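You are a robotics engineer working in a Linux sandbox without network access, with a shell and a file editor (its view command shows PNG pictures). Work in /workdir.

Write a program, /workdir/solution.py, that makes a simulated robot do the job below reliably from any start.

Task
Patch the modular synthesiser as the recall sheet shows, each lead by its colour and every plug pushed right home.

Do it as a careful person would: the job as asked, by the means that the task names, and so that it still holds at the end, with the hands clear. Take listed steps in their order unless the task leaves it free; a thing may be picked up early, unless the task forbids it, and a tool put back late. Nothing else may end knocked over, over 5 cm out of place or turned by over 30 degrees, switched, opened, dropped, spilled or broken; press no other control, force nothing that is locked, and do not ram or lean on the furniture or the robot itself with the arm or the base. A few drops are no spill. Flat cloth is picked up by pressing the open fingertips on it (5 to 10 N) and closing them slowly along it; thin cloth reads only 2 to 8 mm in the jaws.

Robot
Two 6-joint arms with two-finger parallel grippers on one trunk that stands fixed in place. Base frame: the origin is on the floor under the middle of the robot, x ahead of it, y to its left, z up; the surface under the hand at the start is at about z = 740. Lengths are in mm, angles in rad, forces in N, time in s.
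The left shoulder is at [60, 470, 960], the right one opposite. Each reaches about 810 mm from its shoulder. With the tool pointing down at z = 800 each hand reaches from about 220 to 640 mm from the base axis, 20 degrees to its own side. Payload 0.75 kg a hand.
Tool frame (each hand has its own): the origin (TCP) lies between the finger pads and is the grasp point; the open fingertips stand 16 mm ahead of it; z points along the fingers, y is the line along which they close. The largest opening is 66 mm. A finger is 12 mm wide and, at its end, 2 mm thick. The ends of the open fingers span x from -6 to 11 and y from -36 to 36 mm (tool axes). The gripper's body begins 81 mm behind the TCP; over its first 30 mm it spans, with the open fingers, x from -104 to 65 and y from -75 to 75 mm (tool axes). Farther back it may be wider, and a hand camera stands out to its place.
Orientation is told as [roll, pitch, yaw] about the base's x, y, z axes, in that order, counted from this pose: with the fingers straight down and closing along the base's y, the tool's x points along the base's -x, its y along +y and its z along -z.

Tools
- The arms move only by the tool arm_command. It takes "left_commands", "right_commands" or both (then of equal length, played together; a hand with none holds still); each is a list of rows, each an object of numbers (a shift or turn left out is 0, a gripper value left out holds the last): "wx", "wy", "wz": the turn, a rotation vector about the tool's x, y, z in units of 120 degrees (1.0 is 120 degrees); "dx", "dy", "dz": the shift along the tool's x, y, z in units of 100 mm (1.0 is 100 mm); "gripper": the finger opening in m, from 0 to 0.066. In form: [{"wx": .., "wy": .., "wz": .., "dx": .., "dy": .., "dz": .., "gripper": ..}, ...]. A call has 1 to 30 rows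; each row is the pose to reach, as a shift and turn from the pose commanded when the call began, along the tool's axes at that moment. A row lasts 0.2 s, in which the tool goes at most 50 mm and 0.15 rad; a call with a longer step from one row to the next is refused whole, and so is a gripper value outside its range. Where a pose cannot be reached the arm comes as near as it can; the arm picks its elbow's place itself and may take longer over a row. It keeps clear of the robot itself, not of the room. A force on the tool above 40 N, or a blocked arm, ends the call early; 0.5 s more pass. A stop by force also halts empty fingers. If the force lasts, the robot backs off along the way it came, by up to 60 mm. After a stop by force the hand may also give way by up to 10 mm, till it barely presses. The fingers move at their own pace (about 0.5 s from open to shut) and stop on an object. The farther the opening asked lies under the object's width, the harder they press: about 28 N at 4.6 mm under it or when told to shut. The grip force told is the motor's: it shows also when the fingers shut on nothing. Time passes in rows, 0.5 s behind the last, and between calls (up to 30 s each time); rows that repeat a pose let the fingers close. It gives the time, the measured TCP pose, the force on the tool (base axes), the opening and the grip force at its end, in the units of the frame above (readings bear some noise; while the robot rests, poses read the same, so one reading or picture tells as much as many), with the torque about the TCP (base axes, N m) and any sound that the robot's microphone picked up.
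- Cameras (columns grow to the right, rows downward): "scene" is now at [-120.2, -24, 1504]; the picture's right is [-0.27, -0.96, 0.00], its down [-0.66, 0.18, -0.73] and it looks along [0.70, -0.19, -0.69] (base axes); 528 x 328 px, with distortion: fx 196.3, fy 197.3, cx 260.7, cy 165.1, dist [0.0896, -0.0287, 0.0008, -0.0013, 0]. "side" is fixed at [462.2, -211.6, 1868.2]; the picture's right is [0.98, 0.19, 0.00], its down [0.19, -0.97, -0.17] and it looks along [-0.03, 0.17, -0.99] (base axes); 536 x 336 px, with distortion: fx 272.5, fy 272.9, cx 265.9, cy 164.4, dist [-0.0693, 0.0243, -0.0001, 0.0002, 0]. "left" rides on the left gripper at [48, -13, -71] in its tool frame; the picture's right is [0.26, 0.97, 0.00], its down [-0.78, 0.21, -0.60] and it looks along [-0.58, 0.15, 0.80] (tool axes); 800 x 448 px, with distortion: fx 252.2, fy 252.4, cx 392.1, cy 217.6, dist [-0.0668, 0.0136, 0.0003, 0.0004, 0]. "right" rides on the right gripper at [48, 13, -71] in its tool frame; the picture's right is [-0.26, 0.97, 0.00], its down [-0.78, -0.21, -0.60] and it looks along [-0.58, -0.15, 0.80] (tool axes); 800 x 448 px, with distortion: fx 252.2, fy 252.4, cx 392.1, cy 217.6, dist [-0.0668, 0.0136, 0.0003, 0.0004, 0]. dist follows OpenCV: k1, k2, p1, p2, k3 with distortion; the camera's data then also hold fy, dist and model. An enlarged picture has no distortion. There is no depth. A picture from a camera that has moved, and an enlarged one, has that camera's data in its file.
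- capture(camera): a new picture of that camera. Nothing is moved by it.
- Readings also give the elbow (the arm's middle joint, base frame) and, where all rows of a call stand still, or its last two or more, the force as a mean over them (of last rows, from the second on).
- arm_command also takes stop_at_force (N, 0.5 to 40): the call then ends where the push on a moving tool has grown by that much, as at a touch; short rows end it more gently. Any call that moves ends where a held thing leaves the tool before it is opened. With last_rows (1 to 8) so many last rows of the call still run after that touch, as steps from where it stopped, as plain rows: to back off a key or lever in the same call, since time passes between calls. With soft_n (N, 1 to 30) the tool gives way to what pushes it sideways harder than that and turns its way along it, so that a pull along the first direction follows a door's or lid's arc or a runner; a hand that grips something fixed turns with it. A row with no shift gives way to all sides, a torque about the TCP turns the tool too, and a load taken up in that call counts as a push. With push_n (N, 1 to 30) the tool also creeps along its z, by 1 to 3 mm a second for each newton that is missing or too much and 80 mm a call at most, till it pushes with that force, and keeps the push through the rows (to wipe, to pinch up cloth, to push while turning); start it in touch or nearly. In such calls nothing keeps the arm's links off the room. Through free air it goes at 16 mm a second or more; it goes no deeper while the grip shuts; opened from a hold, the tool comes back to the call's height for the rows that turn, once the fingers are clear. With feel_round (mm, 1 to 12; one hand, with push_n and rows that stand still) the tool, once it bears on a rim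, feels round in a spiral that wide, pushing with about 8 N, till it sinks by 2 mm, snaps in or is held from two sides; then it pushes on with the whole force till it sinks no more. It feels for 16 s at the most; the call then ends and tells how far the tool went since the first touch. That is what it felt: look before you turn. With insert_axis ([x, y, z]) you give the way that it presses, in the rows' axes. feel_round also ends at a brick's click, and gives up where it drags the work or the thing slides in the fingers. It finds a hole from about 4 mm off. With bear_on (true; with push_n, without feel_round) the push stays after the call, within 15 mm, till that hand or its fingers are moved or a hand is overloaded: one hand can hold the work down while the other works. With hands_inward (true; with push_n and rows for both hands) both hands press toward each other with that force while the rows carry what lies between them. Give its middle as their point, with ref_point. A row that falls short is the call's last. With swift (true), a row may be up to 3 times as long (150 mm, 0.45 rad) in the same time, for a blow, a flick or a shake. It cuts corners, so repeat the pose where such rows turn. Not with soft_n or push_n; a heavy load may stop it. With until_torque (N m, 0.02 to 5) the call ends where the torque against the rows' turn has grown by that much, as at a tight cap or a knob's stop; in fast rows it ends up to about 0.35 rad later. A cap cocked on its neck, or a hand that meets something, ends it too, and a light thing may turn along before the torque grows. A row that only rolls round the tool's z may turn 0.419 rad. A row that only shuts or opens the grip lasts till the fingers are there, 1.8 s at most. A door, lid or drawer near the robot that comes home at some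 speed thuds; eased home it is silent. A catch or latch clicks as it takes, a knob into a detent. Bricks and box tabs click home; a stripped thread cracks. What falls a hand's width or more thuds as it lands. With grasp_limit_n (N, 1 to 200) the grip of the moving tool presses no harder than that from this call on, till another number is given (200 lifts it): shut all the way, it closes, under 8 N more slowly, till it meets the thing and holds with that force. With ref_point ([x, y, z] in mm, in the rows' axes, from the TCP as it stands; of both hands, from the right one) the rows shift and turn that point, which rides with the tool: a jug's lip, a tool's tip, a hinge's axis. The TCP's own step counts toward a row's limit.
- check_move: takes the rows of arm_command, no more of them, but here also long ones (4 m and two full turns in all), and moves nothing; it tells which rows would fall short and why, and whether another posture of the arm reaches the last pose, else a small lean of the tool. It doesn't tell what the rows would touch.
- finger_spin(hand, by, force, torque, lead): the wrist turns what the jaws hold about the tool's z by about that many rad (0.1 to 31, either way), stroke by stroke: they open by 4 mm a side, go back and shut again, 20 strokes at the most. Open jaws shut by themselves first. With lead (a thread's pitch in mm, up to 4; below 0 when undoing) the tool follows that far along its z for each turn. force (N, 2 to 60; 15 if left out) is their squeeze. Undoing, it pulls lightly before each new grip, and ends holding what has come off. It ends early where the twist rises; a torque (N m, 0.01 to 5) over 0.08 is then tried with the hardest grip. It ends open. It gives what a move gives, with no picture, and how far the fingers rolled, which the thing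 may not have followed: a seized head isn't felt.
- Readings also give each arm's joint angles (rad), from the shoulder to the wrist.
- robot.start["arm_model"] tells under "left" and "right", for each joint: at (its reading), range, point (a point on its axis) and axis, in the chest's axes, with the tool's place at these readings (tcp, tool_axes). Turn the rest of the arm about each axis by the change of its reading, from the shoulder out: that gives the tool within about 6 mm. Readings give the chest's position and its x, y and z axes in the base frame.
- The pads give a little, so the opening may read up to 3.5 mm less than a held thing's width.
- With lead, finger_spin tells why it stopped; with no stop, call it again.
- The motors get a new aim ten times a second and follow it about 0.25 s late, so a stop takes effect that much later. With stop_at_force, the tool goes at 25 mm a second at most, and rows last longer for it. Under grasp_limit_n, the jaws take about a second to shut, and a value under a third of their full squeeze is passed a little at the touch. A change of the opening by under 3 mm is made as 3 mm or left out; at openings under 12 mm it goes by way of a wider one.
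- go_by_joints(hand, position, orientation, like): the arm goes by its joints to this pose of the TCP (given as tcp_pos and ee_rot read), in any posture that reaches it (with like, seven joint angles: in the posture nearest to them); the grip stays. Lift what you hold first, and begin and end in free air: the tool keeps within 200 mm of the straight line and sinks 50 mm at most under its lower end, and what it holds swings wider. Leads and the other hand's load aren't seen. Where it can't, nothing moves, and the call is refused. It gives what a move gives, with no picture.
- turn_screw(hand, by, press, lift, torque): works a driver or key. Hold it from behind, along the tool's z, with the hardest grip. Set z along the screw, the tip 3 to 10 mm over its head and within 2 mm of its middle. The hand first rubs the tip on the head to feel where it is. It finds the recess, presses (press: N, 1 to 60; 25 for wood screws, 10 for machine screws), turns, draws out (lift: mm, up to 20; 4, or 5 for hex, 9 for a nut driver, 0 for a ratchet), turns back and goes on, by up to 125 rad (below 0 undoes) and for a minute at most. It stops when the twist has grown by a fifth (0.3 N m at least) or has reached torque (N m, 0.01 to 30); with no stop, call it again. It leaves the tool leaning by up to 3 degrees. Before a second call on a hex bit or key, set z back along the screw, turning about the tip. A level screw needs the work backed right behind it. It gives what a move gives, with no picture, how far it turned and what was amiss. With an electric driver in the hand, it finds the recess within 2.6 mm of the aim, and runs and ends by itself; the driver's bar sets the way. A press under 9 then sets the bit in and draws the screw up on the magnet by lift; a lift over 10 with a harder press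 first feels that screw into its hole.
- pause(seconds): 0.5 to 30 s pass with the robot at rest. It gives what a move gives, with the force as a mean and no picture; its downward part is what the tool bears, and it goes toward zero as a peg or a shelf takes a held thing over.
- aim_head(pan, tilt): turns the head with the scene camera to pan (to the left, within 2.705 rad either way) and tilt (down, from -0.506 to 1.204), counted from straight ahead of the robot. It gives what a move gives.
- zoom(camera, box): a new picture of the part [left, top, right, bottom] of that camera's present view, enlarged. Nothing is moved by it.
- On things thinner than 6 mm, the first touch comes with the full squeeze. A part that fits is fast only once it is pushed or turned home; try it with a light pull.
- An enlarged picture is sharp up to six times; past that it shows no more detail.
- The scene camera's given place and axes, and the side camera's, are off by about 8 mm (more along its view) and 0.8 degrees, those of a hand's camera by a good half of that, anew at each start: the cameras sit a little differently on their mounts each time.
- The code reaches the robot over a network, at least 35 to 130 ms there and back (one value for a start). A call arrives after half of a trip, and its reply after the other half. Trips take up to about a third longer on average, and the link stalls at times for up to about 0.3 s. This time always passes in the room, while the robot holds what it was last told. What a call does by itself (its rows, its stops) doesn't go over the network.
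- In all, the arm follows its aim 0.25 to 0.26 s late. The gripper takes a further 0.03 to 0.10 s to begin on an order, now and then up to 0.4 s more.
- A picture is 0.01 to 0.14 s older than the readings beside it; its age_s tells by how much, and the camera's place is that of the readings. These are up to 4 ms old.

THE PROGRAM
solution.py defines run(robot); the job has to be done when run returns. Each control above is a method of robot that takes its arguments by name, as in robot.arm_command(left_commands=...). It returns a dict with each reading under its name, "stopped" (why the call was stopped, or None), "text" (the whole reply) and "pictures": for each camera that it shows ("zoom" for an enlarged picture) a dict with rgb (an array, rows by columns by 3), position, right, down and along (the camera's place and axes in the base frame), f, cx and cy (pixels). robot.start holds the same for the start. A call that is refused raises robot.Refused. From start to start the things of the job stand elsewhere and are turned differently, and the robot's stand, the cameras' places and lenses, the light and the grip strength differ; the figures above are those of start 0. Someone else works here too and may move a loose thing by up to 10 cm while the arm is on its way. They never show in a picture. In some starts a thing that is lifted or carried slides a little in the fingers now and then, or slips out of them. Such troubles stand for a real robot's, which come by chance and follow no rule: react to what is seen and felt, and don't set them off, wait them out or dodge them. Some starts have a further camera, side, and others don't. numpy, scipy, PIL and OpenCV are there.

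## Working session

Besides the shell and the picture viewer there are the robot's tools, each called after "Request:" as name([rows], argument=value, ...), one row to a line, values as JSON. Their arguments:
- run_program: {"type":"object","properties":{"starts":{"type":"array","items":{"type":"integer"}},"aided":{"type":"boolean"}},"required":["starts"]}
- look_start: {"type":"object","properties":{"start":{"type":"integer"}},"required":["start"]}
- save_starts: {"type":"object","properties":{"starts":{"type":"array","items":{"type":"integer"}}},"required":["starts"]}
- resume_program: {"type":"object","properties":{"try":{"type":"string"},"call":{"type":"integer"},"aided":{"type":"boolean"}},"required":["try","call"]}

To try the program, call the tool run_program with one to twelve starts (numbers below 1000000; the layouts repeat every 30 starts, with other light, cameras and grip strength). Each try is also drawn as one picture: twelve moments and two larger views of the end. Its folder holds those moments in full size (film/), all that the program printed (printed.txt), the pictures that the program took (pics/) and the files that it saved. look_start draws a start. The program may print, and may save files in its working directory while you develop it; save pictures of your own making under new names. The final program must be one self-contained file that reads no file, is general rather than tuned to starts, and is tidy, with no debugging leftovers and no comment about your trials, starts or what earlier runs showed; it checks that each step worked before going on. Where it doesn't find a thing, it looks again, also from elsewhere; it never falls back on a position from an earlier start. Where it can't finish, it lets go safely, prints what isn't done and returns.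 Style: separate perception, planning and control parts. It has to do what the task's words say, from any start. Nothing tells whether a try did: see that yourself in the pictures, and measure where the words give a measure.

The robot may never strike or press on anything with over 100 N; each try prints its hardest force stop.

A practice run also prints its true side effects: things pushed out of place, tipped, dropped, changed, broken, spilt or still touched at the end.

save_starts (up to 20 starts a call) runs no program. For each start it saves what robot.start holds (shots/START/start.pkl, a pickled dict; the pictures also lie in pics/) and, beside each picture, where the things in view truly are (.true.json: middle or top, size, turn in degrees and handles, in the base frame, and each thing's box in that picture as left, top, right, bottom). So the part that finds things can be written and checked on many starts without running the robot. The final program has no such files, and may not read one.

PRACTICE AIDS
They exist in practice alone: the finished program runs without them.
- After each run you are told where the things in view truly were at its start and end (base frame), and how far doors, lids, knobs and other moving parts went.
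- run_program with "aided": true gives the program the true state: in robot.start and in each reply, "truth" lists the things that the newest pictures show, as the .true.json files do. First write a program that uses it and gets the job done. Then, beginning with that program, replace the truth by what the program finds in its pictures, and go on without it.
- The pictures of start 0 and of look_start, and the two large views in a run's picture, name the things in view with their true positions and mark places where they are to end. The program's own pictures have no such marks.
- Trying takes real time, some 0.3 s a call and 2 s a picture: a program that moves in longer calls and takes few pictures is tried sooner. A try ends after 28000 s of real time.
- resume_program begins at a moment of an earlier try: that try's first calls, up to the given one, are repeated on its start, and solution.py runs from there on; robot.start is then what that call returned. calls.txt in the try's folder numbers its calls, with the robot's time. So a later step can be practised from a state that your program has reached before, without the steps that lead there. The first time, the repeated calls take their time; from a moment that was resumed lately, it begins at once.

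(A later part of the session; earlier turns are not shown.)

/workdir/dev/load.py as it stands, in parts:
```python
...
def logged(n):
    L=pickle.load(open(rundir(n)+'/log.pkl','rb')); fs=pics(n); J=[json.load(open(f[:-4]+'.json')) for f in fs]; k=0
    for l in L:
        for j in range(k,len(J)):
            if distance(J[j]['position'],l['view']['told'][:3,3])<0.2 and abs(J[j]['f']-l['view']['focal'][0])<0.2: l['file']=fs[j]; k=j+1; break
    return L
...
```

```bash
cd /workdir && cat src/o_hands.py
```

```text
# --------------------------------------------------------------------------------------------------
# The job: handling plugs
# --------------------------------------------------------------------------------------------------

WHOLE_PLUG = np.array([0.0, PLUG_LENGTH])
STAND_OFF, OPENING = 100.0, 36.0
PIN_GAP, BARREL_GAP = 4.9, 12.5  # what the fingers read on a plug
PROUD = 4.0  # a plug whose barrel stands higher above its jack is not home
SWING_PERIOD, SWING_DECAY = 1.25, 15.0  # of a hanging lead, in s
CALM = round(SWING_PERIOD / ROW_TIME)  # moves that ease over so many rows leave a hanging lead at rest


class Handler(Workplace):
    """The steps that get a plug from the desk into a jack."""

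    def __init__(self, robot):
        super().__init__(robot)
        self.failed_entries = collections.defaultdict(list)

    def choose(self, options, further_cost, what):
        choice = cheapest(options, further_cost)
        if choice is None:
            raise Setback(f"no posture was found to {what}")
        return choice

    def glide(self, hand, target, speed=120.0, gap=None):
        if not self.rig.follow({hand: hand.line_to(target)}, speed, gap):
            raise Setback(f"the {hand.side} hand was stopped ({self.rig.reply['stopped']})")

    def settle(self, hand, target, within=1.2):
        """Brings the hand to a pose close by, as exactly as its joints allow."""
        for _ in range(3):
            if not self.rig.ease(hand, target):
                raise Setback(f"the {hand.side} hand was stopped ({self.rig.reply['stopped']})")
            if distance(hand.pose[:3, 3], target[:3, 3]) < within:
                break

    def see(self, hand, guess, doubt):
        plug, share = find_plug(self.rig.look(hand, guess.at(WHOLE_PLUG), 10.0 + 1.2 * doubt), self.lead, guess, doubt)
        if share < GOOD_FIT:
            raise Setback(f"the {self.lead} plug is not where the {hand.side} hand looked for it")
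        return plug

    def see_still(self, hand, guess, doubt):
        """A hanging plug, once it has stopped swinging."""
        for _ in range(5):
            views = []
            for _ in range(3):
                time.sleep(SWING_PERIOD / 4)
                views.append(self.rig.look(hand, guess.at(WHOLE_PLUG), 10.0 + 1.2 * doubt))
            plugs = [plug for plug, share in (find_plug(view, self.lead, guess, doubt) for view in views) if share > GOOD_FIT]
            if len(plugs) < 2:
                break
            places = np.array([plug.at(45.0) for plug in plugs])
            axis, swing = unit(sum(plug.axis for plug in plugs)), distance(places, places.mean(axis=0)).max()
            guess, doubt = Plug(places.mean(axis=0) - 45.0 * axis, axis), 12.0 + swing
            note(f"swing {swing:.1f}")
            if swing < 3.0:
                return guess
            self.rig.pause(float(np.clip(SWING_DECAY * math.log(swing / 2.2), 3.0, 30.0)))
        raise Setback(f"the {self.lead} plug was not seen to hang still")

    def way_in(self, hand, tool, opening):
        """The least gap as the open hand comes along its fingers to a pose; minus infinity if it can't."""
        postures = [hand.model.posture(backed(tool, length), 0.1) for length in (STAND_OFF, STAND_OFF / 2, 0.0)]
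        if any(joints is None for joints in postures) or np.abs(np.diff(postures, axis=0)).max() > 0.9:
            return -np.inf
        bodies = [hand.balls(joints, opening) for joints in postures]
        return min(min(self.room.clearance(balls[2 * FINGER_END:]), apart(balls, self.room.plugs)) for balls in bodies)

    def close_in(self, hand, plug, grip):
        """From its stand-off the open hand comes round a plug, and is corrected by sight on the way."""
        self.glide(hand, backed(realigned(hand.pose, grip, plug), 35.0))
        plug = self.see(hand, plug, 4.0)
        self.settle(hand, realigned(hand.pose, grip, plug), 2.5)
        plug = self.see(hand, plug, 3.0)
        target = realigned(hand.pose, grip, plug)
        if distance(target[:3, 3], hand.pose[:3, 3]) > 1.5:
            self.settle(hand, target)
        return plug

    def shut_on(self, hand, plug, grip, with_pin=True):
        """Shuts the fingers, and checks by their gap and by sight that they hold the plug as meant."""
        held, opening = plug.moved(inverse(hand.pose)), hand.gap
        self.rig.grip(hand, 0.0)
        hand.held = Plug(held.tip * [1, 0, 1], unit(held.axis * [1, 0, 1]))
        try:
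            self.check_grip(hand, 1.5, with_pin)
            if not grip_is(hand.held, grip) or abs(hand.gap - (PIN_GAP if by_pin(grip) else BARREL_GAP)) > 0.15 * hand.gap:
                raise Setback(f"the {hand.side} hand got a poor grip on the {self.lead} plug")
        except Setback:
            self.let_go(hand, opening)
            raise

    def check_grip(self, hand, doubt=0.3, with_pin=True):
        """Refines where the plug sits in the fingers, or finds it anew if it has slid."""
        if hand.gap < 2.0:
            hand.held = None
            raise Setback(f"the {hand.side} hand does not hold the {self.lead} plug")
        view, best = self.rig.look(hand, hand.plug().at(WHOLE_PLUG), 16.0), (None, 0.0)
        LOG[-1].update(colour=self.lead, guess=(hand.plug().tip, hand.plug().axis))
        for shift, reaches in ((doubt, (3.0 * doubt, 1.5)), (4.0, (4.0, 3.0, 1.5)), (10.0, (10.0, 6.0, 3.0, 1.5))):
            plug, share = fit_plug(view, self.lead, hand.plug(), in_fingers(hand.pose, hand.held, shift, 0.025 * shift), reaches, with_pin)
            best = (plug, share) if share > best[1] + 0.07 else best
            note(f"grip#{view.n} {hand.side} {shift} {share:.2f}") if shift == doubt or best[0] is plug else None
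            if best[1] > 0.9:
                break
        if best[1] < 0.8 * GOOD_FIT:
            raise Setback(f"the {self.lead} plug does not show in the {hand.side} hand")
        hand.held = best[0].moved(inverse(hand.pose))
        LOG[-1].update(plug=(best[0].tip, best[0].axis), share=best[1])
        note(f"holds at {grip_spot(hand.held):.1f} slant {grip_slant(hand.held):.1f}", hand.held.at(grip_spot(hand.held))[1:], hand.gap)

    def pick(self, hand, spots):
        """Takes a plug from the desk; spots lists the choices as cost, plug and distance from its tip."""
        options = [(cost + strain(hand.model, joints) + (tool[2, 1] / 0.12) ** 2 + ((slant + 90) / 25) ** 2, tool, grip, plug)
                   for cost, plug, spot in spots for slant in (-90, -75, -60, -105) for grip in [gripped(spot, slant, 9.0)]
                   for joints, tool in carries(hand.model, grip, plug, 5) if tool[2, 2] < 0 and abs(tool[2, 1]) < 0.3]
        tool, grip, plug = self.choose(options, lambda tool, *_: squeeze(self.way_in(hand, tool, 28.0), 3.0, 20.0),
                                       f"pick up the {self.lead} lead")
        self.travel({hand: hand.model.posture(backed(tool, STAND_OFF))}, gap=22.0 if by_pin(grip) else 28.0)
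        plug = self.see(hand, plug, 10.0)
        self.glide(hand, backed(realigned(hand.pose, grip, plug), 35.0))
        plug = self.see(hand, plug, 4.0)
        self.settle(hand, shifted(realigned(hand.pose, grip, plug), 9.0 * UP), 2.0)
        plug = self.see(hand, plug, 3.0)
        target = realigned(hand.pose, grip, plug)
        self.settle(hand, shifted(target, 0.5 * UP), 1.6)
        note("down", hand.pose[:3, 3] - target[:3, 3], hand.force)
        self.shut_on(hand, plug, grip)
        self.glide(hand, shifted(hand.pose, 110.0 * UP))
        self.check_grip(hand)

    def carry(self, hand, joints, speed=160.0):
        """Travels so gently that a dangling lead does not swing."""
        self.travel({hand: joints}, speed, easing=CALM)

    def hold_up(self, hand, places, speed=160.0):
        """Carries a held plug to the best of some places, with its cable leaving it downward if the arm allows."""
        axes = [-UP] + [unit(heading(deg(azimuth)) - UP * slope) for azimuth in range(0, 360, 30) for slope in (2.5, 1.0, 0.3, -0.2)]
        options = [(cost + strain(hand.model, joints) + 1.0 * (1 + axis[2]) + 0.15 * distance(joints, hand.joints), joints)
                   for place, cost in places for axis in axes
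                   for joints, _ in carries(hand.model, hand.held, Plug(place - PLUG_LENGTH * axis, axis), 20)]
        joints, = self.choose(options, lambda joints: squeeze(self.clearance({hand: joints}), 20.0, 50.0)
                              + squeeze(self.cable_gap({hand: joints}), 18.0, 40.0), "hold the lead up")
        self.carry(hand, joints, speed)

    def lift(self, hand):
        """Raises a lead over the place where it lay, slowly while its other plug leaves the ground."""
        x, y, _ = hand.plug().at(PLUG_LENGTH)
        for z, speed in ((1060.0, 160.0), (1190.0, 35.0), (1300.0, 160.0)):
            self.hold_up(hand, [(np.array([min(x - 30.0, 480.0), np.clip(y, -520.0, 520.0), z]), 0.0)], speed)

    def hang(self, hand):
        """Lets the lead's other plug hang where the other hand can take it."""
        places = [(np.array([x, -hand.model.sign * y, z]), (1410.0 - z) / 60)
                  for x, y in self.rng.uniform([265.0, 30.0], [315.0, 80.0], (3, 2)) for z in (1340.0, 1380.0, 1410.0)]
        self.hold_up(hand, places)

    def take(self, hand, plug, grip, doubt):
        """Takes a plug that hangs or lies anywhere within reach."""
        def choose_tool(plug):
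            holder = self.other(hand).balls()
            options = [(strain(hand.model, joints) + 0.1 * distance(joints, hand.joints), tool)
                       for joints, tool in carries(hand.model, grip, plug, 10)]
            return self.choose(options, lambda tool: squeeze(self.way_in(hand, tool, OPENING), 5.0, 40.0) + squeeze(
                apart(hand.balls(hand.model.posture(tool)), holder), 5.0, 40.0), f"take the {self.lead} plug")[0]

        self.travel({hand: hand.model.posture(backed(choose_tool(plug), STAND_OFF))}, gap=OPENING)
        plug = self.see_still(hand, plug, doubt)
        note("hangs", plug.at(45.0), plug.axis)
        tool = backed(choose_tool(plug), STAND_OFF - 20.0)
        if gap_between(tool, hand.pose)[1] > 0.3 or distance(tool[:3, 3], hand.pose[:3, 3]) > 45.0:
            self.travel({hand: hand.model.posture(tool)})
            plug = self.see(hand, plug, 8.0)
        self.shut_on(hand, self.close_in(hand, plug, grip), grip)

    def hand_over(self, giver, grips):
        """Passes a plug to the other hand; the lead's other plug hangs free, or is seated."""
        taker, seated, options = self.other(giver), self.seated_end(), []
        self.rest(taker)
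        for _ in range(260):
            axis = unit(self.rng.normal(size=3) + [-0.8, 0.0, 0.0])
            if seated is None:
                place = self.rng.uniform([300.0, -110.0, 1270.0], [460.0, 110.0, 1420.0])
                cost = (1420.0 - place[2]) / 100 + 2.0 * max(axis[2] + 0.2, 0.0)
            else:
                place = seated.tip + self.rng.uniform([-150.0, -200.0, 210.0], [90.0, 200.0, 330.0])
                cost = squeeze(slack(Plug(place - 45.0 * axis, axis), seated), 15.0, 60.0)
            plug, grip = Plug(place - 45.0 * axis, axis), grips[self.rng.integers(len(grips))]
            if cost < np.inf:
                gives = [(strain(giver.model, joints) + 0.15 * distance(joints, giver.joints), joints, tool)
                         for joints, tool in carries(giver.model, giver.held, plug, 20)]
                takes = [(strain(taker.model, joints), joints, tool) for joints, tool in carries(taker.model, grip, plug, 20)]
                options += [(cost + give[0] + take[0] + max(give[2][:3, 2] @ take[2][:3, 2], 0.0), give[1], take[2], grip)
                            for give in gives for take in takes if abs(give[2][:3, 1] @ take[2][:3, 1]) < 0.9
                            or give[2][:3, 2] @ take[2][:3, 2] < 0]

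        def crush(give, tool, grip):
            way, body = self.way_in(taker, tool, OPENING), giver.balls(give)
            away = giver.model.posture(backed(giver.model.true_pose(give), 60.0), 0.1)
            if way < 10.0 or away is None or np.abs(away - give).max() > 0.6:
                return np.inf
            bare = arm_balls(giver.model, give, giver.gap)
            bodies = [arm_balls(taker.model, taker.model.posture(backed(tool, length)), OPENING) for length in (0, 50, STAND_OFF)]
            cable = (cable_balls(giver.plug(give), seated) if seated else dangling_balls(giver.plug(give)))[2:]
            return (squeeze(min(way, self.room.clearance(body), self.room.clearance(giver.balls(away))), 10.0, 60.0)
                    + squeeze(min(apart(bare, balls) for balls in bodies), 3.0, 10.0)
                    + squeeze(min(apart(bare[FINGERS:], balls[FINGERS:]) for balls in bodies), 15.0, 50.0)
                    + squeeze(min(apart(cable, balls) for balls in (bare, *bodies)), -100.0, 15.0) * 20)

        give, tool, grip = self.choose(options, crush, f"pass the {self.lead} plug on")
        note("handover", giver.plug(give).at(45.0), giver.plug(give).axis)
        self.carry(giver, give)
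        self.check_grip(giver)
        self.travel({taker: taker.model.posture(backed(tool, STAND_OFF))}, gap=OPENING)
        self.shut_on(taker, self.close_in(taker, self.see(taker, giver.plug(), 5.0), grip), grip)
        self.let_go(giver)
        self.check_grip(taker)
        self.rest(giver)

    def let_go(self, hand, opening=OPENING, length=60.0):
        """Opens the fingers, and draws them back as far as there is room."""
        self.rig.grip(hand, opening, rows=1)
        hand.held = None
        least = min(self.clearance({hand: hand.joints}) - 3.0, 3.0)
        for goal in (backed(hand.pose, share * length) for share in (1.0, 0.7, 0.4)):
            if (path := hand.model.line(hand.joints, goal)) and self.clearance({hand: path[-1]}) > least:
                if not self.rig.follow({hand: path}, 120.0):
                    self.glide(hand, goal)
                break

    def lay_down(self, hand):
        """Lowers a lead that dangles from the hand onto the desk beside the synthesiser."""
        y = np.clip(self.room.panel[1, 3] - hand.model.sign * 330.0, -520.0, 420.0)
        for x, z in ((480.0, 1200.0), (430.0, 1000.0), (360.0, 860.0), (340.0, 790.0)):
            postures = [hand.model.posture(pose(tool_axes(0.0, tilt, 0.0), [x, y, z])) for tilt in (0.0, 0.4, 0.8, 1.2)]
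            options = [(number, joints) for number, joints in enumerate(postures) if joints is not None]
            self.carry(hand, *self.choose(options, lambda joints: squeeze(self.clearance({hand: joints}), 5.0, 10.0),
                                          "lay the lead down"))

    def wait_posture(self, hand, inserter, postures):
        """Where a hand can keep its plug while the other goes through some postures with the lead's other plug."""
        plugs, bodies = [inserter.plug(joints) for joints in postures], [inserter.balls(joints) for joints in postures]
        options, now = [], hand.plug()
        for _ in range(200):
            axis = unit(now.axis + 0.5 * self.rng.normal(size=3))
            place = plugs[-1].tip + self.rng.uniform([-120.0, -220.0, 150.0], [100.0, 220.0, 400.0])
            plug = Plug(place - 45.0 * axis, axis)
            cost = squeeze(min(slack(plug, other) for other in plugs), 15.0, 60.0)
            if cost < np.inf:
                options += [(cost + strain(hand.model, joints) + 0.3 * distance(joints, hand.joints), joints)
                            for joints, _ in carries(hand.model, hand.held, plug, 20)]

        def crush(joints):
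            body = hand.balls(joints)
            cable = min(apart(cable_balls(hand.plug(joints), plug)[2:-4], np.vstack([body, other]))
                        for plug, other in zip(plugs, bodies))
            return (squeeze(min(self.room.clearance(body), *(apart(body, other) for other in bodies)), 20.0, 70.0)
                    + 20 * squeeze(cable, -100.0, 15.0))

        return self.choose(options, crush, "hold the lead's other end")[0]

    def choose_entry(self, hand, jack, held):
        """The tool pose in which the hand holds a plug seated in this jack."""
        others = self.room.seated_balls(set(self.room.seated) - {jack})
        options = [(cost + crowding(apart(balls, others)) + brushing(apart(balls, self.room.cables))
                    + sum(angle_between(tool[:3, 2], failed) < 0.3 for failed in self.failed_entries[hand.side, jack]), tool)
                   for tool, cost, balls in entries(hand.model, self.room, jack, held)]
        return self.choose(options, lambda tool: 0.0, f"reach {JACK_NAMES[jack]}")[0]

    def see_jack(self, hand, jack):
        for _ in range(2):
            mouth, share = fit_jack(self.rig.look(hand, self.room.jack(jack)[None], 30.0), self.room.panel, jack)
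            note(f"jack {share:.2f}", mouth - self.room.jack(jack))
            if share > 0.3 and distance(mouth, self.room.jack(jack)) < 8.0:
                return mouth
            self.glide(hand, shifted(hand.pose, 12.0 * UP))
        raise Setback(f"{JACK_NAMES[jack]} does not show where it should")

    def insert(self, hand, jack):
        """Pushes the held plug home in a jack; the lead's other plug is seated, or in the other hand."""
        home = self.choose_entry(hand, jack, hand.held)
        postures = [hand.model.posture(tool) for tool in (shifted(home, (PIN_LENGTH + OVER_JACK) * UP), withdrawn(home), home)]
        note("azimuth", round(np.degrees(np.arctan2(home[1, 2], home[0, 2]))), hand.model.posture(home))
        other, goals = self.other(hand), {hand: postures[0]}
        if other.held is None:
            self.rest(other)
        else:
            goals[other] = self.wait_posture(other, hand, postures)
        self.travel(goals, 160.0)
        for holder in goals:
            self.check_grip(holder)
        self.check_panel(hand)
        if not fit_to_push(hand.held):
            raise Setback(f"the {self.lead} plug has slid in the fingers")
        try:
            self.glide(hand, realigned(home, hand.held, Plug(self.room.jack(jack) + 16.0 * UP, UP)))
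            mouth = self.see_jack(hand, jack)
            self.check_grip(hand, with_pin=False)
            self.find_hole(hand, mouth)
            self.press(hand, mouth)
        except Setback:
            self.failed_entries[hand.side, jack].append(home[:3, 2])
            self.draw_out(hand)
            raise
        self.room.set_seated(jack, self.lead)
        self.withdraw(hand)

    def withdraw(self, hand):
        """Eases off a seated plug, lets go of it, and leaves the panel straight upward."""
        if hand.held is not None:
            self.rig.bear(hand, -UP, 1, 12)
        goal = withdrawn(hand.pose)
        self.let_go(hand, 24.0, 45.0)
        self.glide(hand, goal)

    def grasp_seated(self, hand, jack):
        """Takes hold of the plug that stands in a jack."""
        home = self.choose_entry(hand, jack, PUSH_GRIP)
        self.rest(self.other(hand))
        self.travel({hand: hand.model.posture(withdrawn(home))}, gap=24.0)
        self.check_panel(hand)
        try:
            self.glide(hand, backed(home, 45.0))
            plug = self.see_standing(hand, self.lead, self.room.jack(jack))
            if plug is None:
                raise Setback(f"the {self.lead} plug does not show in {JACK_NAMES[jack]}")
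            self.settle(hand, realigned(home, PUSH_GRIP, Plug(plug.at(BARREL_SPOT) - BARREL_SPOT * UP, UP)))
            self.shut_on(hand, plug, PUSH_GRIP, False)
        except Setback:
            self.failed_entries[hand.side, jack].append(home[:3, 2])
            self.withdraw(hand)
            raise

    def see_standing(self, hand, colour, mouth):
        return standing_plug(self.rig.look(hand, mouth + np.outer([0.0, 70.0], UP), 12.0), colour, mouth)

    def unplug(self, hand, jack):
        """Pulls a lead's one seated plug, and raises it till the other one hangs free."""
        self.grasp_seated(hand, jack)
        self.draw_out(hand)
        self.room.set_seated(jack, None)
        self.check_grip(hand)
        self.lift(hand)

    def reseat(self, hand, jack):
        """Pushes home a plug that stands proud in its jack."""
        self.grasp_seated(hand, jack)
        try:
            self.press(hand, self.room.jack(jack))
        finally:
            self.withdraw(hand)

    def find_hole(self, hand, mouth):
        """Probes lightly till the pin slips into the jack."""
        view_line, misses = unit((mouth - apply(hand.pose, hand.model.mount[:3, 3]))[:2]), []
        for _ in range(8):
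            hover = realigned(hand.pose, hand.held, Plug(mouth + next_probe(misses, view_line) + 2.5 * UP, UP))
            self.settle(hand, hover, 1.3)
            offset, tips = hand.offset(), []
            while len(tips) < 3 or tips[-1][2] < tips[-2][2] - 0.3:
                self.rig.ease(hand, shifted(hover, (hand.pose[2, 3] - hover[2, 3] - 4.5) * UP), 40.0, offset)
                tips.append(hand.plug().tip - mouth)
                note("probe", tips[-1], hand.force)
                if tips[-1][2] < -3.5:
                    return
            misses.append(tips[-1][:2])
            self.rig.ease(hand, shifted(hand.pose, 5.0 * UP), 40.0, offset)
        raise Setback(f"the {self.lead} plug does not find the hole")

    def press(self, hand, mouth):
        """Pushes the held plug down, harder and harder, till it is heard or seen to be home."""
        snaps = self.rig.sounds["snap"]
        for force in (8, 14, 19, 24, 29):
            went_on = self.rig.bear(hand, -UP, force)
            proud = hand.plug().at(PIN_LENGTH)[2] - mouth[2]
            note(f"push {force} {proud:.1f}", hand.force, self.rig.sounds["snap"] > snaps)
            if self.rig.sounds["snap"] > snaps:
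                return
            if not went_on or proud > 20.0 and force > 10:
                break
        plug = self.see_standing(hand, self.lead, mouth)
        if plug is None or plug.at(PIN_LENGTH)[2] - mouth[2] > PROUD:
            raise Setback(f"the {self.lead} plug did not go home")

    def draw_out(self, hand):
        """Pulls the held plug straight up out of its jack, and raises it."""
        for force in (8, 16, 24, 30, 30, 30):
            if hand.gap < 2.0 or hand.plug().tip[2] > PANEL_Z - 10.0:
                self.glide(hand, shifted(hand.pose, (PANEL_Z + OVER_JACK - hand.plug().tip[2]) * UP), 60.0)
                return
            self.rig.bear(hand, UP, force, 6)
            note(f"pull {force}", hand.plug().tip[2] - PANEL_Z, hand.force)
        self.withdraw(hand)
        raise Setback(f"the {self.lead} plug can't be pulled out")
```

```bash
cd /workdir && cat src/p_job.py; cat dev/dbg.py dev/lg.sh dev/sb.sh dev/mk.sh
```

```text
# --------------------------------------------------------------------------------------------------
# The job: lead by lead
# --------------------------------------------------------------------------------------------------

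PIN_GRIPS = [gripped(PIN_SPOT, slant, 7.0) for slant in (-70, -90, -110)]
MOST_STEPS = 40  # with one lead; it takes about five if all goes well
MOST_ROUNDS = 5  # of patching and inspecting


class Patcher(Handler):
    """The whole job: read the sheet, patch lead by lead, and inspect the result."""

    def __init__(self, robot):
        super().__init__(robot)
        self.patch, self.planner, self.picker = {}, None, None
        self.stock, self.steps, self.lifted, self.proud = {}, collections.Counter(), set(), set()

    def replan(self):
        self.planner = Planner([hand.model for hand in self.hands], self.room, self.patch, self.failed_entries)

    def prepare(self):
        self.calibrate_arms()
        self.patch = self.read_patch()
        self.replan()

    def open_leads(self):
        return [colour for colour in self.patch if len(self.room.jacks_of(colour)) < 2 and self.steps[colour] < MOST_STEPS]

    def take_stock(self, side, thorough):
        self.rest(self.other(self.rig.hands[side]))
        self.stock[side] = self.survey(side, self.open_leads(), thorough)
        note("lying", side, {colour: [plug.at(45.0).round().astype(int).tolist() for plug in plugs] for colour, plugs in self.stock[side].plugs.items()},
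             {colour: round(float(self.stock[side].hindrance(colour)), 1) for colour in self.stock[side].plugs})

    def choose_lead(self):
        """Settles which lead comes next, and which hand picks it up; tells whether there is one."""
        if begun := [colour for colour in self.open_leads() if self.room.jacks_of(colour)]:
            self.lead = begun[0]
            return True
        pickers = {}
        for thorough in (False, True):
            if len(pickers) < len(self.open_leads()):
                for side in SIDES:
                    if thorough or side not in self.stock:
                        self.take_stock(side, thorough)
                pickers = {colour: SIDES[number] for number in self.rng.permutation(2)
                           for colour in self.stock[SIDES[number]].plugs if colour in self.open_leads()}
        if pickers:
            delays = {colour: 0.3 * self.steps[colour] - 4.0 * (colour in self.lifted) + self.stock[side].hindrance(colour)
                      for colour, side in pickers.items()}
            self.lead = self.planner.next_lead(self.room.seated, pickers, delays)
            self.picker = self.rig.hands[pickers[self.lead]]
        return bool(pickers)

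    def plan(self, settled):
        """The cost and the steps (hand, jack) that finish the lead, with these hands among its pushers."""
        cost, steps = self.planner.lead_plan(self.lead, set(self.room.seated), self.picker.side, [hand.side for hand in settled])
        return cost, [(self.rig.hands[side], jack) for side, jack in steps]

    def hand_for(self, jack):
        """The hand that gets best at the plug in a jack."""
        return min(self.hands, key=lambda hand: self.planner.entry_cost(hand.side, jack, set(self.room.seated) - {jack}))

    def pick_lead(self):
        """Picks the lead up by a pin if the other hand is to push that plug, else by a barrel."""
        stock = self.stock.pop(self.picker.side)
        costs = {PIN_SPOT: self.plan([self.other(self.picker)])[0], BARREL_SPOT: self.plan([self.picker])[0] + 0.3}
        self.rest(self.other(self.picker))
        self.pick(self.picker, [(cost - min(costs.values()) + 3.0 * stock.clutter(self.lead, plug, spot), plug, spot)
                                for plug in stock.plugs[self.lead] for spot, cost in costs.items()])
        self.lifted.add(self.lead)
        self.lift(self.picker)

    def advance(self):
        """The next step with the lead, from how it is held and seated now."""
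        holders, seated = self.holders(), self.room.jacks_of(self.lead)
        steps = self.plan([self.other(hand) if by_pin(hand.held) else hand for hand in holders])[1]
        pushers = {hand for hand, _ in steps}
        ready = [(hand, jack) for hand, jack in steps if hand in holders and fit_to_push(hand.held)]
        note("plan", self.lead, [(hand.side, jack) for hand, jack in steps])
        if not holders and not seated:
            self.pick_lead()
        elif not holders:
            self.unplug(self.hand_for(seated[0]), seated[0])
        elif ready and (seated or len(holders) == 2):
            self.insert(*ready[0])
        elif len(holders) == 2:
            self.let_go(min(holders, key=lambda hand: by_pin(hand.held)))
        else:
            holder, taker = holders[0], self.other(holders[0])
            if not seated and taker in pushers and (fit_to_push if holder in pushers else by_pin)(holder.held):
                self.rest(taker)
                self.hang(holder)
                self.check_grip(holder)
                self.take(taker, hanging_plug(holder.plug()), PUSH_GRIP, 45.0)
            else:
                self.hand_over(holder, [PUSH_GRIP] if by_pin(holder.held) else PIN_GRIPS)

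    def release(self, hand):
        """Frees a hand; a lead that nothing else holds is laid down first."""
        if hand.gap > 2.0 and self.holders() == [hand] and not self.seated_end():
            with attempt():
                self.rest(self.other(hand))
                self.lay_down(hand)
        with attempt():
            self.let_go(hand)

    def clear_away(self, hand):
        """Takes an empty hand back to its rest, by way of a straight move back or up if need be."""
        for move in (lambda: None, lambda: self.let_go(hand, max(hand.gap, 24.0)),
                     lambda: self.glide(hand, shifted(hand.pose, 60.0 * UP))):
            with attempt():
                move()
                self.rest(hand)
                return

    def recover(self):
        """After a setback: sees what the hands still hold, and takes the empty ones out of the way."""
        for hand in self.holders():
            try:
                self.check_grip(hand)
            except Setback as setback:
                print("setback:", setback)
                self.release(hand)
        for hand in self.hands:
            if hand.held is None and distance(hand.joints, self.rest_posture(hand)) > 0.1:
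                with attempt():
                    self.let_go(hand, max(hand.gap, 24.0))
                self.clear_away(hand)
        self.replan()

    def free_hands(self):
        for hand in self.holders():
            self.release(hand)
        with attempt():
            self.rest(*self.hands)
        for hand in self.hands:
            self.clear_away(hand)

    def patch_lead(self):
        """Works on the chosen lead till it is patched, or back on the desk."""
        setbacks = 0
        while self.lead in self.open_leads():
            self.steps[self.lead] += 1
            try:
                self.advance()
            except Setback as setback:
                print("setback:", setback)
                snapshot(self, "setback")
                setbacks += 1
                self.recover()
                if not self.seated_end() and (setbacks > 5 or not self.holders()):
                    self.stock.clear()
                    break
        self.free_hands()
        snapshot(self, self.lead)

    def inspect(self):
        """Looks at the plugs from several sides; notes which stand proud, and which jacks are empty after all."""
        heights, empty = {jack: [] for jack in self.room.seated}, collections.Counter()
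        for azimuth, hand in itertools.product((20.0, 60.0, -10.0), self.hands):
            doubtful = [jack for jack in heights if min(heights[jack], default=np.inf) > PROUD]
            if not doubtful:
                break
            with attempt():
                self.rest(self.other(hand))
                self.go_look(hand, np.array([self.room.jack(jack) + 20.0 * UP for jack in doubtful]),
                             hand.model.sign * (azimuth + np.array([-8, 0, 8])), (25, 35, 45), range(-45, 46, 15), (230, 280, 330))
                self.check_panel(hand)
                for jack in doubtful:
                    mouth = self.room.jack(jack)
                    if in_sight(hand.model, hand.pose, mouth + 20.0 * UP):
                        if plug := self.see_standing(hand, self.room.seated[jack], mouth):
                            heights[jack].append(plug.at(PIN_LENGTH)[2] - mouth[2])
                        else:
                            empty[jack] += fit_jack(self.rig.look(hand, mouth[None], 30.0), self.room.panel, jack)[1] > 0.5
        note("inspected", {jack: np.round(found, 1).tolist() for jack, found in heights.items()}, dict(empty))
        self.proud = {jack for jack in heights if min(heights[jack], default=0.0) > PROUD}
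        for jack in heights:
            if empty[jack] and not heights[jack]:
                self.room.set_seated(jack, None)

    def undone(self):
        """What is still to do, in words."""
        if not self.patch:
            return ["the patch is not known, so no lead is plugged in"]
        return [f"the {colour} plug is not home in {JACK_NAMES[jack]}" for colour, jacks in self.patch.items()
                for jack in jacks if jack not in self.room.seated or jack in self.proud]

    def work(self):
        for _ in range(MOST_ROUNDS):
            with attempt():
                if not self.patch:
                    self.prepare()
                while self.choose_lead():
                    self.patch_lead()
                for jack in self.proud:
                    self.lead = self.room.seated[jack]
                    self.reseat(self.hand_for(jack), jack)
                self.inspect()
                if not self.proud and not self.open_leads():
                    return
            self.stock.clear()
            self.free_hands()


def run(robot):
    patcher = Patcher(robot)
    try:
        patcher.work()
    finally:
        patcher.free_hands()
        print("\n".join(f"not done: {item}" for item in patcher.undone()) or "The synthesiser is patched.")


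import pickle, sys, traceback
np.set_printoptions(precision=1,suppress=True,linewidth=200)
LOG=[]; JOB=[None]; DEPTH=[0]
def now(): return JOB[0].rig.reply['t'] if JOB[0] else 0
def note(*a): print('  '*DEPTH[0]+' '.join(map(str,a)))
def _wrap(cls,name):
    f=getattr(cls,name)
    def g(self,*a,**k):
        JOB[0]=self; d=[x.side if isinstance(x,Hand) else x for x in a if isinstance(x,(Hand,str,int))]
        note(f'>{name}',self.lead,*d,f't={now():.0f} c={NC[0]}'); DEPTH[0]+=1
        try: return f(self,*a,**k)
        finally: DEPTH[0]-=1
    setattr(cls,name,g)
for _n in 'prepare take_stock pick lift hang take hand_over insert patch_lead unplug lay_down reseat inspect recover'.split():
    if hasattr(Patcher,_n): _wrap(Patcher,_n)
NC=[0]; CALLS=[]; _call=Rig.call
def _c(self,name,**k):
    NC[0]+=1; before={h.side:(h.aim,h.joints) for h in self.hands.values()}; r=_call(self,name,**k); CALLS.append((NC[0],name,k,r['text'],before))
    for l in r['text'].split('\n'):
        if 'heard' in l and 'snap' not in l: note('HEARD',l)
        if 'out of reach' in l: note('STOPPED',NC[0],l[:5],l[l.find('(row'):][:120])
    if r.get('stopped'): note('STOPPED',r['stopped'][:90])
    return r
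Rig.call=_c
_look=Rig.look
def _l(self,hand,*a,**k):
    v=_look(self,hand,*a,**k); v.n=len(LOG); fr=sys._getframe(1)
    LOG.append(dict(tag=fr.f_code.co_name,up=fr.f_back.f_code.co_name,t=now(),side=hand.side,tint=hand.tint,view={a:b for a,b in v.__dict__.items() if a!='rgb'},tool=hand.pose,truth=self.reply.get('truth'))); return v
Rig.look=_l
_find=find_plug
def find_plug(view,colour,guess,doubt):
    p,s=_find(view,colour,guess,doubt); LOG[view.n].update(colour=colour,guess=(guess.tip,guess.axis),doubt=doubt,plug=(p.tip,p.axis),share=s)
    if LOG[view.n]['tag']!='check_grip': note(f'fit#{view.n} {s:.2f}',p.at(45.)-guess.at(45.),f'{np.degrees(angle_between(p.axis,guess.axis)):.1f}')
    return p,s
def stash(w): pickle.dump(dict(P=w.room.panel,S=w.room.sheet,patch=w.patch,err={h.side:h.model.errors for h in w.hands},tm={h.side:h.model.told_mount for h in w.hands},tint={h.side:h.tint for h in w.hands}),open('cal.pkl','wb'))
def snapshot(w,tag):
    for cam in ('side','scene'):
        try: v=View(next(iter(w.rig.robot.capture(camera=cam)['pictures'].values())))
        except Exception: continue
        p=np.r_[w.room.panel[:2,3],900.]; c=v.project(p); half=v.size*min(300*v.scale_at(p)/v.size[1],1)/2*1.5; half=np.minimum(half,v.size/2); c=np.clip(c,half,v.size-half)
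        z=View(next(iter(w.rig.robot.zoom(camera=cam,box=[int(a) for a in np.r_[c-half,c+half]])['pictures'].values()))); NC[0]+=2
        LOG.append(dict(tag='snap',what=tag,t=now(),cam=cam,view={a:b for a,b in z.__dict__.items() if a!='rgb'},tint=1.0))
def run(robot):
    w=Patcher(robot)
    try: w.work(); w.free_hands(); print('END',now(),w.undone())
    except Exception as e:
        print('FAILED',now(),repr(e),[f'{f.name}:{f.lineno}' for f in traceback.extract_tb(e.__traceback__) if f.name!='g'][-6:])
    finally:
        if w.room.sheet is not None: stash(w); snapshot(w,'end')
        pickle.dump(LOG,open('log.pkl','wb')); pickle.dump(CALLS,open('calls.pkl','wb')); print((' '*200+'\n')*12+f'seated {len(w.room.seated)} t {now()}')
#!/bin/bash
# condensed log
grep -v '^\s*$' runs/$(printf %03d ${1%.*})_start${1#*.}/printed.txt | grep -v "chose at 0\|fit#[0-9]* \(0\.[89]\|1\.0\)\|swing [012]\|^ *lying\|probe\|azimuth\|down \[" | cut -c1-${2:-150}
#!/bin/bash
# setbacks with context: run.start [lines before] [max setbacks]
for a in $1; do echo "== $a"; grep -v '^\s*$' runs/$(printf %03d ${a%.*})_start${a#*.}/printed.txt | sed 's/^ *//' | grep -v "^chose at 0" | grep -m${3:-20} -B${2:-3} "^setback\|STOPPED\|HEARD\|FAILED\|^END" | cut -c1-130 | tr '\n' '|' | sed 's/|--|/\n/g'; echo; done
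#!/bin/bash
cd /workdir; cat src/*.py dev/dbg.py ${1:+dev/$1.py} > solution.py; python3 -m py_compile solution.py && wc -l solution.py
```

```bash
cd /workdir && dev/mk.sh && cat dev/mock.py | head -70 && time python3 dev/mock.py 0 2
```

```text
2271 solution.py
import sys,traceback; exec(open('/workdir/dev/load.py').read())
VERB=len(sys.argv)>3
note=(lambda *a:print('   ',*a)) if VERB else (lambda *a:None)
snapshot=lambda *a:None
PATCH=dict(yellow=[0,2],white=[1,6],blue=[3,13],green=[4,10],red=[7,9],purple=[11,12])
class Rb:
    start=start(0); Refused=KeyError
class MRig(Rig):
    t=0; n=0
    def play(self,aims,gap=None,**o):
        for h,path in aims.items():
            for a in path: h.aim_at(a)
            h.joints=h.goal if getattr(h,'goal',None) is not None else h.joints; h.read=h.model.read_pose(h.joints)
            if gap is not None: h.gap=gap
        self.t+=0.5+0.2*len(path); self.n+=1
        return True
    def follow(self,paths,*a,**k):
        for h,p in paths.items(): h.goal=p[-1]
        return super().follow(paths,*a,**k)
    def ease(self,h,target,*a,**k):
        h.goal=h.line_to(target)[-1]; return super().ease(h,target,*a,**k)
    def pause(self,s): pass
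    def bear(self,*a): return True
class M(Patcher):
    def __init__(self,seed):
        super().__init__(Rb); self.rig=MRig(Rb); self.hands=list(self.rig.hands.values()); self.r=r=np.random.default_rng(seed); self.trace=[]
        for h in self.hands: h.model.set_errors(r.normal(size=18)*ArmModel.ERROR_SPREAD*0.7)
        self.P=pose(turn_z(deg(r.uniform(-10,10))),[r.uniform(280,495),r.uniform(-135,85),800])
        self.desk={}
        for k,c in enumerate(('blue','yellow','red','green','white','purple')):
            y=self.P[1,3]+(1 if k<3 else -1)*(240+90*(k%3)); y=np.clip(y,-570,420); a=heading(deg(180+r.uniform(-25,25))); x=r.uniform(400,620)
            self.desk[c]=[Plug(np.array([x,y+d,747.]),a) for d in (-22,22)]
    def calibrate_arms(self): self.room.set_panel(self.P)
    def read_patch(self): self.room.set_sheet(expected_sheet(self.P)); return PATCH
    def survey(self,side,colours,thorough):
        h=self.rig.hands[side]
        for x in (400.,590.): self.go_look(h,np.array([(x+dx,-h.model.sign*y,TABLE_Z) for dx in (-110,0,110) for y in (80,330,580)]),reaches=(380,430))
        return Stock({c:self.desk[c] for c in colours if (c in('blue','yellow','red'))==(side=='left')},[{}])
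    def see(self,h,g,d): return g
    def see_still(self,h,g,d):
        a=unit(UP+self.r.normal(size=3)*0.15); return Plug(g.at(45.)-45*a+self.r.normal(size=3)*12,a)
    def check_grip(self,h,*a,**k):
        h.gap=4.9 if by_pin(h.held) else 12.5
    def check_panel(self,h): pass
    def see_jack(self,h,j): return self.room.jack(j)
    def see_standing(self,h,c,m): return Plug(m-PIN_LENGTH*UP,UP)
    def find_hole(self,h,m): self.settle(h,realigned(h.pose,h.held,Plug(m-PIN_LENGTH*UP,UP)))
    def press(self,h,m): self.trace.append(h.side[0].upper())
    def draw_out(self,h): self.glide(h,shifted(h.pose,(PANEL_Z+OVER_JACK-h.plug().tip[2])*UP))
    def patch_lead(self): self.trace.append(' '+self.lead[0]+':'); super().patch_lead()
    def hand_over(self,*a): super().hand_over(*a); self.trace.append('h')
    def take(self,*a): super().take(*a); self.trace.append('t')
    def recover(self): self.trace.append('!'); super().recover()
if __name__=='__main__':
  for seed in range(int(sys.argv[1]),int(sys.argv[2])):
    m=M(seed); t=time.time()
    try: m.work()
    except Exception: traceback.print_exc(limit=-4)
    print(seed,m.P[:2,3].round(),''.join(m.trace),len(m.room.seated),f'{m.rig.t:.0f}s cpu {time.time()-t:.0f}',flush=True)
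0 [471.  70.]  y:htLhL g:tLhL w:tLhL r:tRhR p:htLR b:htLR 12 591s cpu 26
1 [ 379. -121.]  g:htLR y:tRhR w:htLR r:tRhR b:tRhR p:htRhR 12 615s cpu 51
real	1m17.933s
user	1m17.885s
sys	0m0.116s
```

```bash
cd /workdir && grep -v '^\s*$' runs/034_start43/printed.txt | sed 's/^ *//' | grep -n "patch_lead" | head -30; grep -v '^\s*$' runs/034_start43/printed.txt | sed 's/^ *//' | awk '/patch_lead green/{f=1} f{print; n++} n>110{exit}' | cut -c1-120 | grep -v "^chose at 0\|probe" | tr '\n' '|'
```

```text
7:>patch_lead green t=93 c=51
98:>patch_lead white t=296 c=176
112:>patch_lead red t=362 c=222
197:>patch_lead purple t=558 c=340
296:>patch_lead white t=760 c=468
328:>patch_lead white t=808 c=509
338:>patch_lead white t=828 c=529
348:>patch_lead white t=847 c=549
358:>patch_lead white t=866 c=569
368:>patch_lead white t=885 c=589
378:>patch_lead white t=905 c=609
388:>patch_lead white t=924 c=629
398:>patch_lead white t=943 c=649
408:>patch_lead white t=962 c=669
418:>patch_lead white t=981 c=689
428:>patch_lead white t=1000 c=709
438:>patch_lead white t=1019 c=729
448:>patch_lead white t=1038 c=749
458:>patch_lead white t=1058 c=769
468:>patch_lead white t=1077 c=789
478:>patch_lead white t=1096 c=809
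488:>patch_lead white t=1115 c=829
498:>patch_lead blue t=1134 c=849
623:>patch_lead yellow t=1349 c=996
711:>patch_lead white t=1518 c=1099
>patch_lead green t=93 c=51|plan green [('left', 4), ('left', 10)]|>pick green right t=93 c=51|fit#18 0.93 [-0.1 -0.2  3.1] 2.8|fit#19 0.94 [ 0.1 -0.2 -1. ] 0.8|fit#20 1.00 [-0.4  0.1 -0.1] 0.2|down [-0.5 -1.1  0.5] [-3.  -1.4  0.3]|grip#21 right 1.5 0.93|holds at 14.8 slant -90.9 [0.1 9. ] 4.8|grip#22 right 0.3 0.95|holds at 14.9 slant -90.4 [0.2 8.8] 4.8|>lift green right t=106 c=63|plan green [('left', 4), ('left', 10)]|>hang green right t=120 c=66|grip#23 right 0.3 0.98|holds at 14.8 slant -90.2 [0.2 8.9] 4.8|>take green left t=124 c=68|fit#24 0.93 [-1.3 -7.9  9.2] 2.6|fit#25 0.93 [-1.4 -7.3  9.3] 2.2|fit#26 0.93 [-1.4 -7.7  9.2] 2.4|swing 0.4|hangs [ 280.3  -77.7 1046.7] [ 0. -0.  1.]|fit#27 0.75 [-0.2  0.5  0. ] 1.6|fit#28 0.81 [ 0.2 -1.5 -0.8] 0.4|grip#29 left 1.5 0.80|holds at 48.6 slant 51.6 [0.1 5.3] 12.4|plan green [('left', 4), ('left', 10)]|>insert green left 4 t=138 c=79|azimuth -88 [ 0.6  0.8  1.4  1.3  0.7 -1.8]|grip#30 left 0.3 0.83|holds at 48.9 slant 51.7 [0.1 4.8] 12.2|grip#31 right 0.3 0.88|holds at 14.8 slant -90.1 [0.2 8.9] 4.8|panel check 3.0 best 3.0 rival 3.0 rings 3 [0. 0. 0.]|jack 0.69 [0.  0.4 1.1]|grip#34 left 0.3 0.81|holds at 49.0 slant 51.7 [0.1 4.7] 12.2|push 8 19.7 [-2.4  1.7  6.5] False|push 14 18.6 [-2.6  2.1 12.4] False|push 19 10.3 [-2.3  2.  15.4] False|push 24 4.7 [-3.6  3.6 21. ] False|push 29 -1.3 [-3.1  2.5 26. ] True|plan green [('left', 10)]|>hand_over green right t=182 c=106|handover [ 391.4  -23.7 1067.5] [-0.8 -0.3 -0.6]|grip#35 right 0.3 0.98|holds at 14.9 slant -90.5 [0.2 9.3] 4.8|fit#36 0.83 [-0.1  1.6 -0.5] 0.6|fit#37 0.82 [ 0.1 -0.2  0.9] 0.7|fit#38 0.81 [0.3 0.2 0.5] 0.4|grip#39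 left 1.5 0.64|holds at 48.4 slant 50.5 [0.2 6.1] 12.2|grip#40 left 0.3 0.73|holds at 48.5 slant 50.4 [0.1 6. ] 12.2|plan green [('left', 10)]|>insert green left 10 t=207 c=121|azimuth -28 [ 1.2  0.8  1.3 -1.2  0.5  1.6]|grip#41 left 0.3 0.71|holds at 48.4 slant 51.1 [0.1 6.1] 12.2|jack 0.64 [-1.4  0.6  2.3]|grip#44 left 0.3 0.59|holds at 48.2 slant 51.1 [0.1 6.4] 12.2|push 8 17.3 [-2.1  2.1  6.1] False|push 14 10.0 [-2.1  2.4 10.7] False|push 19 8.8 [-2.5  3.  16.1] False|push 24 -1.8 [-2.3  3.8 20.1] True|>take_stock green right False t=246 c=146|lying right {'purple': [[637, -382, 747], [620, -424, 747]]} {'purple': 0.0}|>take_stock green left True t=251 c=150|lying left {'yellow': [[605, 330, 747], [607, 361, 746]], 'red': [[493, 482, 747], [475, 441, 747]], 'blue': [[633, 259,|>take_stock green right True t=274 c=163|lying right {'purple': [[638, -382, 747], [620, -424, 747]], 'white': [[581, 44, 747]]} {'purple': 0.0, 'white': 0.0}|>patch_lead white t=296 c=176|plan white [('left', 1), ('left', 6)]|>pick white right t=296 c=176|chose at inf|setback: no posture was found to pick up the white lead|>recover white t=296 c=180|>take_stock white left False t=304 c=187|lying left {'yellow': [[598, 330, 747], [606, 361, 746]], 'red': [[493, 482, 747], [475, 441, 747]], 'blue': [[632, 259,|>take_stock white right False t=310 c=191|lying right {'purple': [[638, -382, 747], [620, -424, 747]]} {'purple': 0.0}|>take_stock white left True t=318 c=196|lying left {'yellow': [[599, 330, 746], [606, 361, 747]], 'red': [[493, 482, 747], [475, 441, 748]], 'blue': [[633, 259,|>take_stock white right True t=340 c=209|lying right {'purple': [[638, -382, 747], [620, -423, 747]]} {'purple': 0.0}|>patch_lead red t=362 c=222|plan red [('right', 7), ('right', 9)]|>pick red left t=367 c=223|fit#81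 0.97 [0.5 0.1 0.8] 1.9|fit#82 0.93 [-0.1 -0.5 -0.7] 0.2|
```

```bash
cd /workdir && cat dev/sh.py dev/snap.py dev/load.py && python3 dev/sh.py 3 520 34.43:18,22,24,28,34,36
```

```text
import sys; exec(open('/workdir/dev/load.py').read())
sys.path.insert(0,'/workdir'); from dev.mont import mont
ims=[]
for a in sys.argv[3:]:
    r,ns=a.split(':'); L=logged(r)
    for n in ns.split(','):
        l=L[int(n)]; v=asview(l); im=np.clip(np.sqrt(v.rgb/255)*270,0,255).astype(np.uint8).copy()
        if 'plug' in l: drawplug(v,Plug(*l['plug']),im,(255,0,255))
        cv2.putText(im,f"{r}#{n} {l['tag']} {l.get('share',0):.2f}",(5,28),0,0.9,(255,255,0),2); ims.append(im[...,::-1].copy())
mont(ims,'/workdir/tmp/m.png',int(sys.argv[1]),int(sys.argv[2]))
# snapshots: run.start nth-snapshot-list
exec(open("/workdir/dev/load.py").read())
sys.path.insert(0,'/workdir'); from dev.mont import mont
ims=[]
for a in sys.argv[3:]:
    r,ts=a.split(':'); L=[l for l in logged(r) if l['tag']=='snap']
    for t in ts.split(','):
        cam='side' if t.endswith('s') else 'scene'; t=float(t.rstrip('s')); l=min([l for l in L if l['cam']==cam] or L,key=lambda l:abs(l['t']-t))
        im=cv2.imread(l['file']); im=(np.sqrt(im/255.)*265).clip(0,255).astype(np.uint8) if im.mean()<70 else im
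        cv2.putText(im,f"{r} {l['what']} {l['t']:.0f}",(5,20),0,0.6,(0,255,255),2); ims.append(im)
mont(ims,'/workdir/tmp/m.png',int(sys.argv[1]),int(sys.argv[2]))
note=lambda *a:None
import glob, pickle, sys, time, json
for _f in sorted(glob.glob('/workdir/src/*.py')): exec(compile(open(_f).read(),_f,'exec'))
np.set_printoptions(precision=2,suppress=True,linewidth=200)
def start(i): return pickle.load(open(f'/workdir/shots/{i}/start.pkl','rb'))
def rundir(n):
    a=str(n).split('.'); return sorted(glob.glob(f'/workdir/runs/{int(a[0]):03d}_start{a[1] if len(a)>1 else "*"}'))[0]
def pic(f):
    d=json.load(open(f[:-4]+'.json')); d['rgb']=cv2.imread(f)[...,::-1]; return View(d)
def pics(n,pat='*'): return sorted(glob.glob(rundir(n)+f'/pics/{pat}.png'),key=lambda f:int(f.split('/')[-1].split('_')[0]))
def save(name,im): cv2.imwrite('/workdir/tmp/'+name,np.clip(im,0,255).astype(np.uint8)[...,::-1] if im.ndim==3 else np.clip(im,0,255).astype(np.uint8))
def logged(n):
    L=pickle.load(open(rundir(n)+'/log.pkl','rb')); fs=pics(n); J=[json.load(open(f[:-4]+'.json')) for f in fs]; k=0
    for l in L:
        for j in range(k,len(J)):
            if distance(J[j]['position'],l['view']['told'][:3,3])<0.2 and abs(J[j]['f']-l['view']['focal'][0])<0.2: l['file']=fs[j]; k=j+1; break
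    return L
def asview(l):
    v=View.__new__(View); v.__dict__.update(l['view']); v.rgb=np.ascontiguousarray(cv2.imread(l['file'])[...,::-1].astype(np.float32)/l['tint'],np.float32); return v
def drawplug(v,plug,im=None,col=(0,255,0)):
    im=np.clip(v.rgb*1.3,0,255).astype(np.uint8).copy() if im is None else im
    for u in v.project(plug_outline(plug,v.eye)[0]):
        if np.all(np.abs(u)<5000): cv2.circle(im,(int(round(u[0]*8)),int(round(u[1]*8))),10,col,-1,cv2.LINE_AA,3)
    return im
def unwarp(v,plug,res=8):
    c=plug.at(40.); side=unit(np.cross(plug.axis,c-v.eye)); F=pose(np.c_[side,plug.axis,np.cross(side,plug.axis)],plug.tip)
    return v.flatten(v.rgb,F,np.arange(-10,10,1/res),np.arange(-5,85,1/res))
```

View /workdir/tmp/m.png

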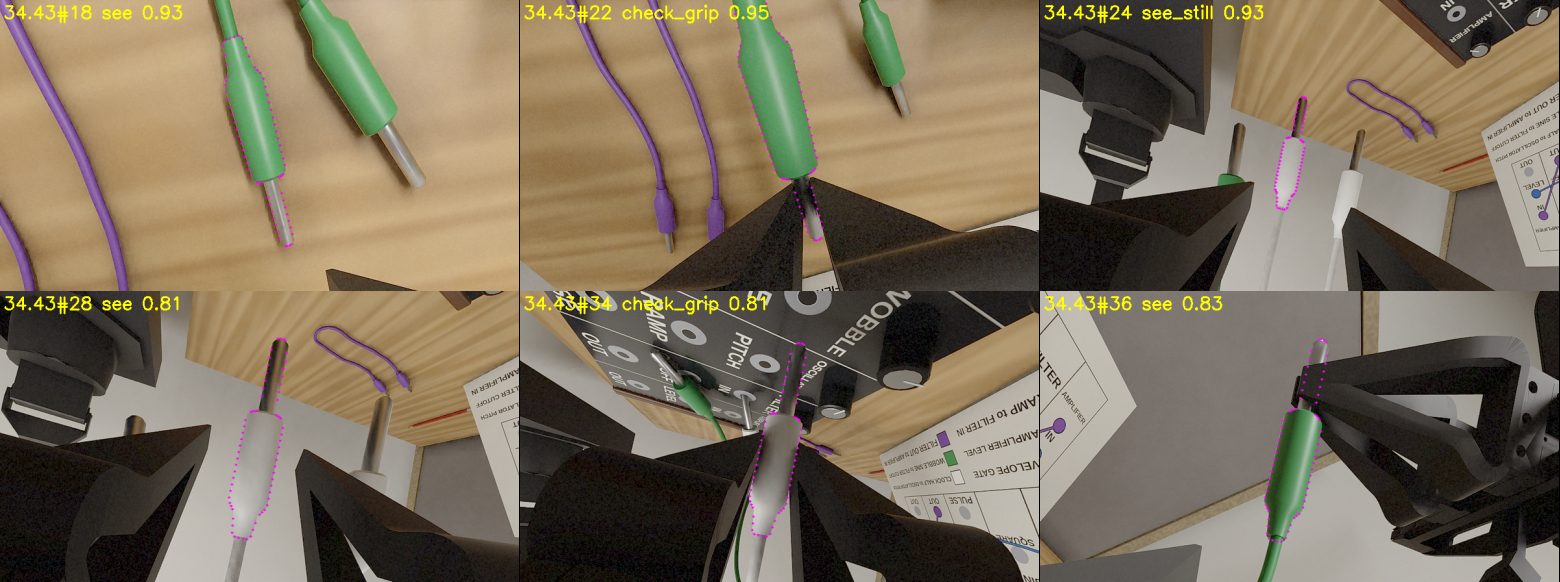

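```bash
cd /workdir && ls runs/034_start43/ runs/034_start43/film | head -40; python3 - <<'E'
exec(open("dev/load.py").read())
L=logged('34.43')
print([(i,l['tag'],l['up'],round(l['t'])) for i,l in enumerate(L[:24]) if l['tag']!='snap'])
E
python3 dev/sh.py 2 780 34.43:16,17,23,31
```

```text
runs/034_start43/:
cal.pkl
calls.pkl
calls.txt
film
film.png
log.pkl
pics
printed.txt
solution.py

runs/034_start43/film:
00_0s.png
01_178s.png
02_598s.png
03_834s.png
04_949s.png
05_1007s.png
06_1064s.png
07_1122s.png
08_1492s.png
09_1522s.png
10_1778s.png
11_1885s.png
[(0, 'find_panel', 'calibrate_arms', 4), (1, 'calibrate_arms', 'prepare', 8), (2, 'calibrate_arms', 'prepare', 12), (3, 'calibrate_arms', 'prepare', 19), (4, 'calibrate_arms', 'prepare', 23), (5, 'calibrate_arms', 'prepare', 28), (6, 'calibrate_arms', 'prepare', 36), (7, 'calibrate_arms', 'prepare', 45), (8, 'calibrate_arms', 'prepare', 48), (9, 'calibrate_arms', 'prepare', 52), (10, 'calibrate_arms', 'prepare', 58), (11, 'calibrate_arms', 'prepare', 64), (12, 'calibrate_arms', 'prepare', 68), (13, 'read_patch', 'prepare', 77), (14, 'survey', 'take_stock', 81), (15, 'survey', 'take_stock', 84), (16, 'survey', 'take_stock', 90), (17, 'survey', 'take_stock', 93), (18, 'see', 'pick', 96), (19, 'see', 'pick', 99), (20, 'see', 'pick', 100), (21, 'check_grip', 'shut_on', 104), (22, 'check_grip', 'pick', 106), (23, 'check_grip', 'advance', 124)]
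```

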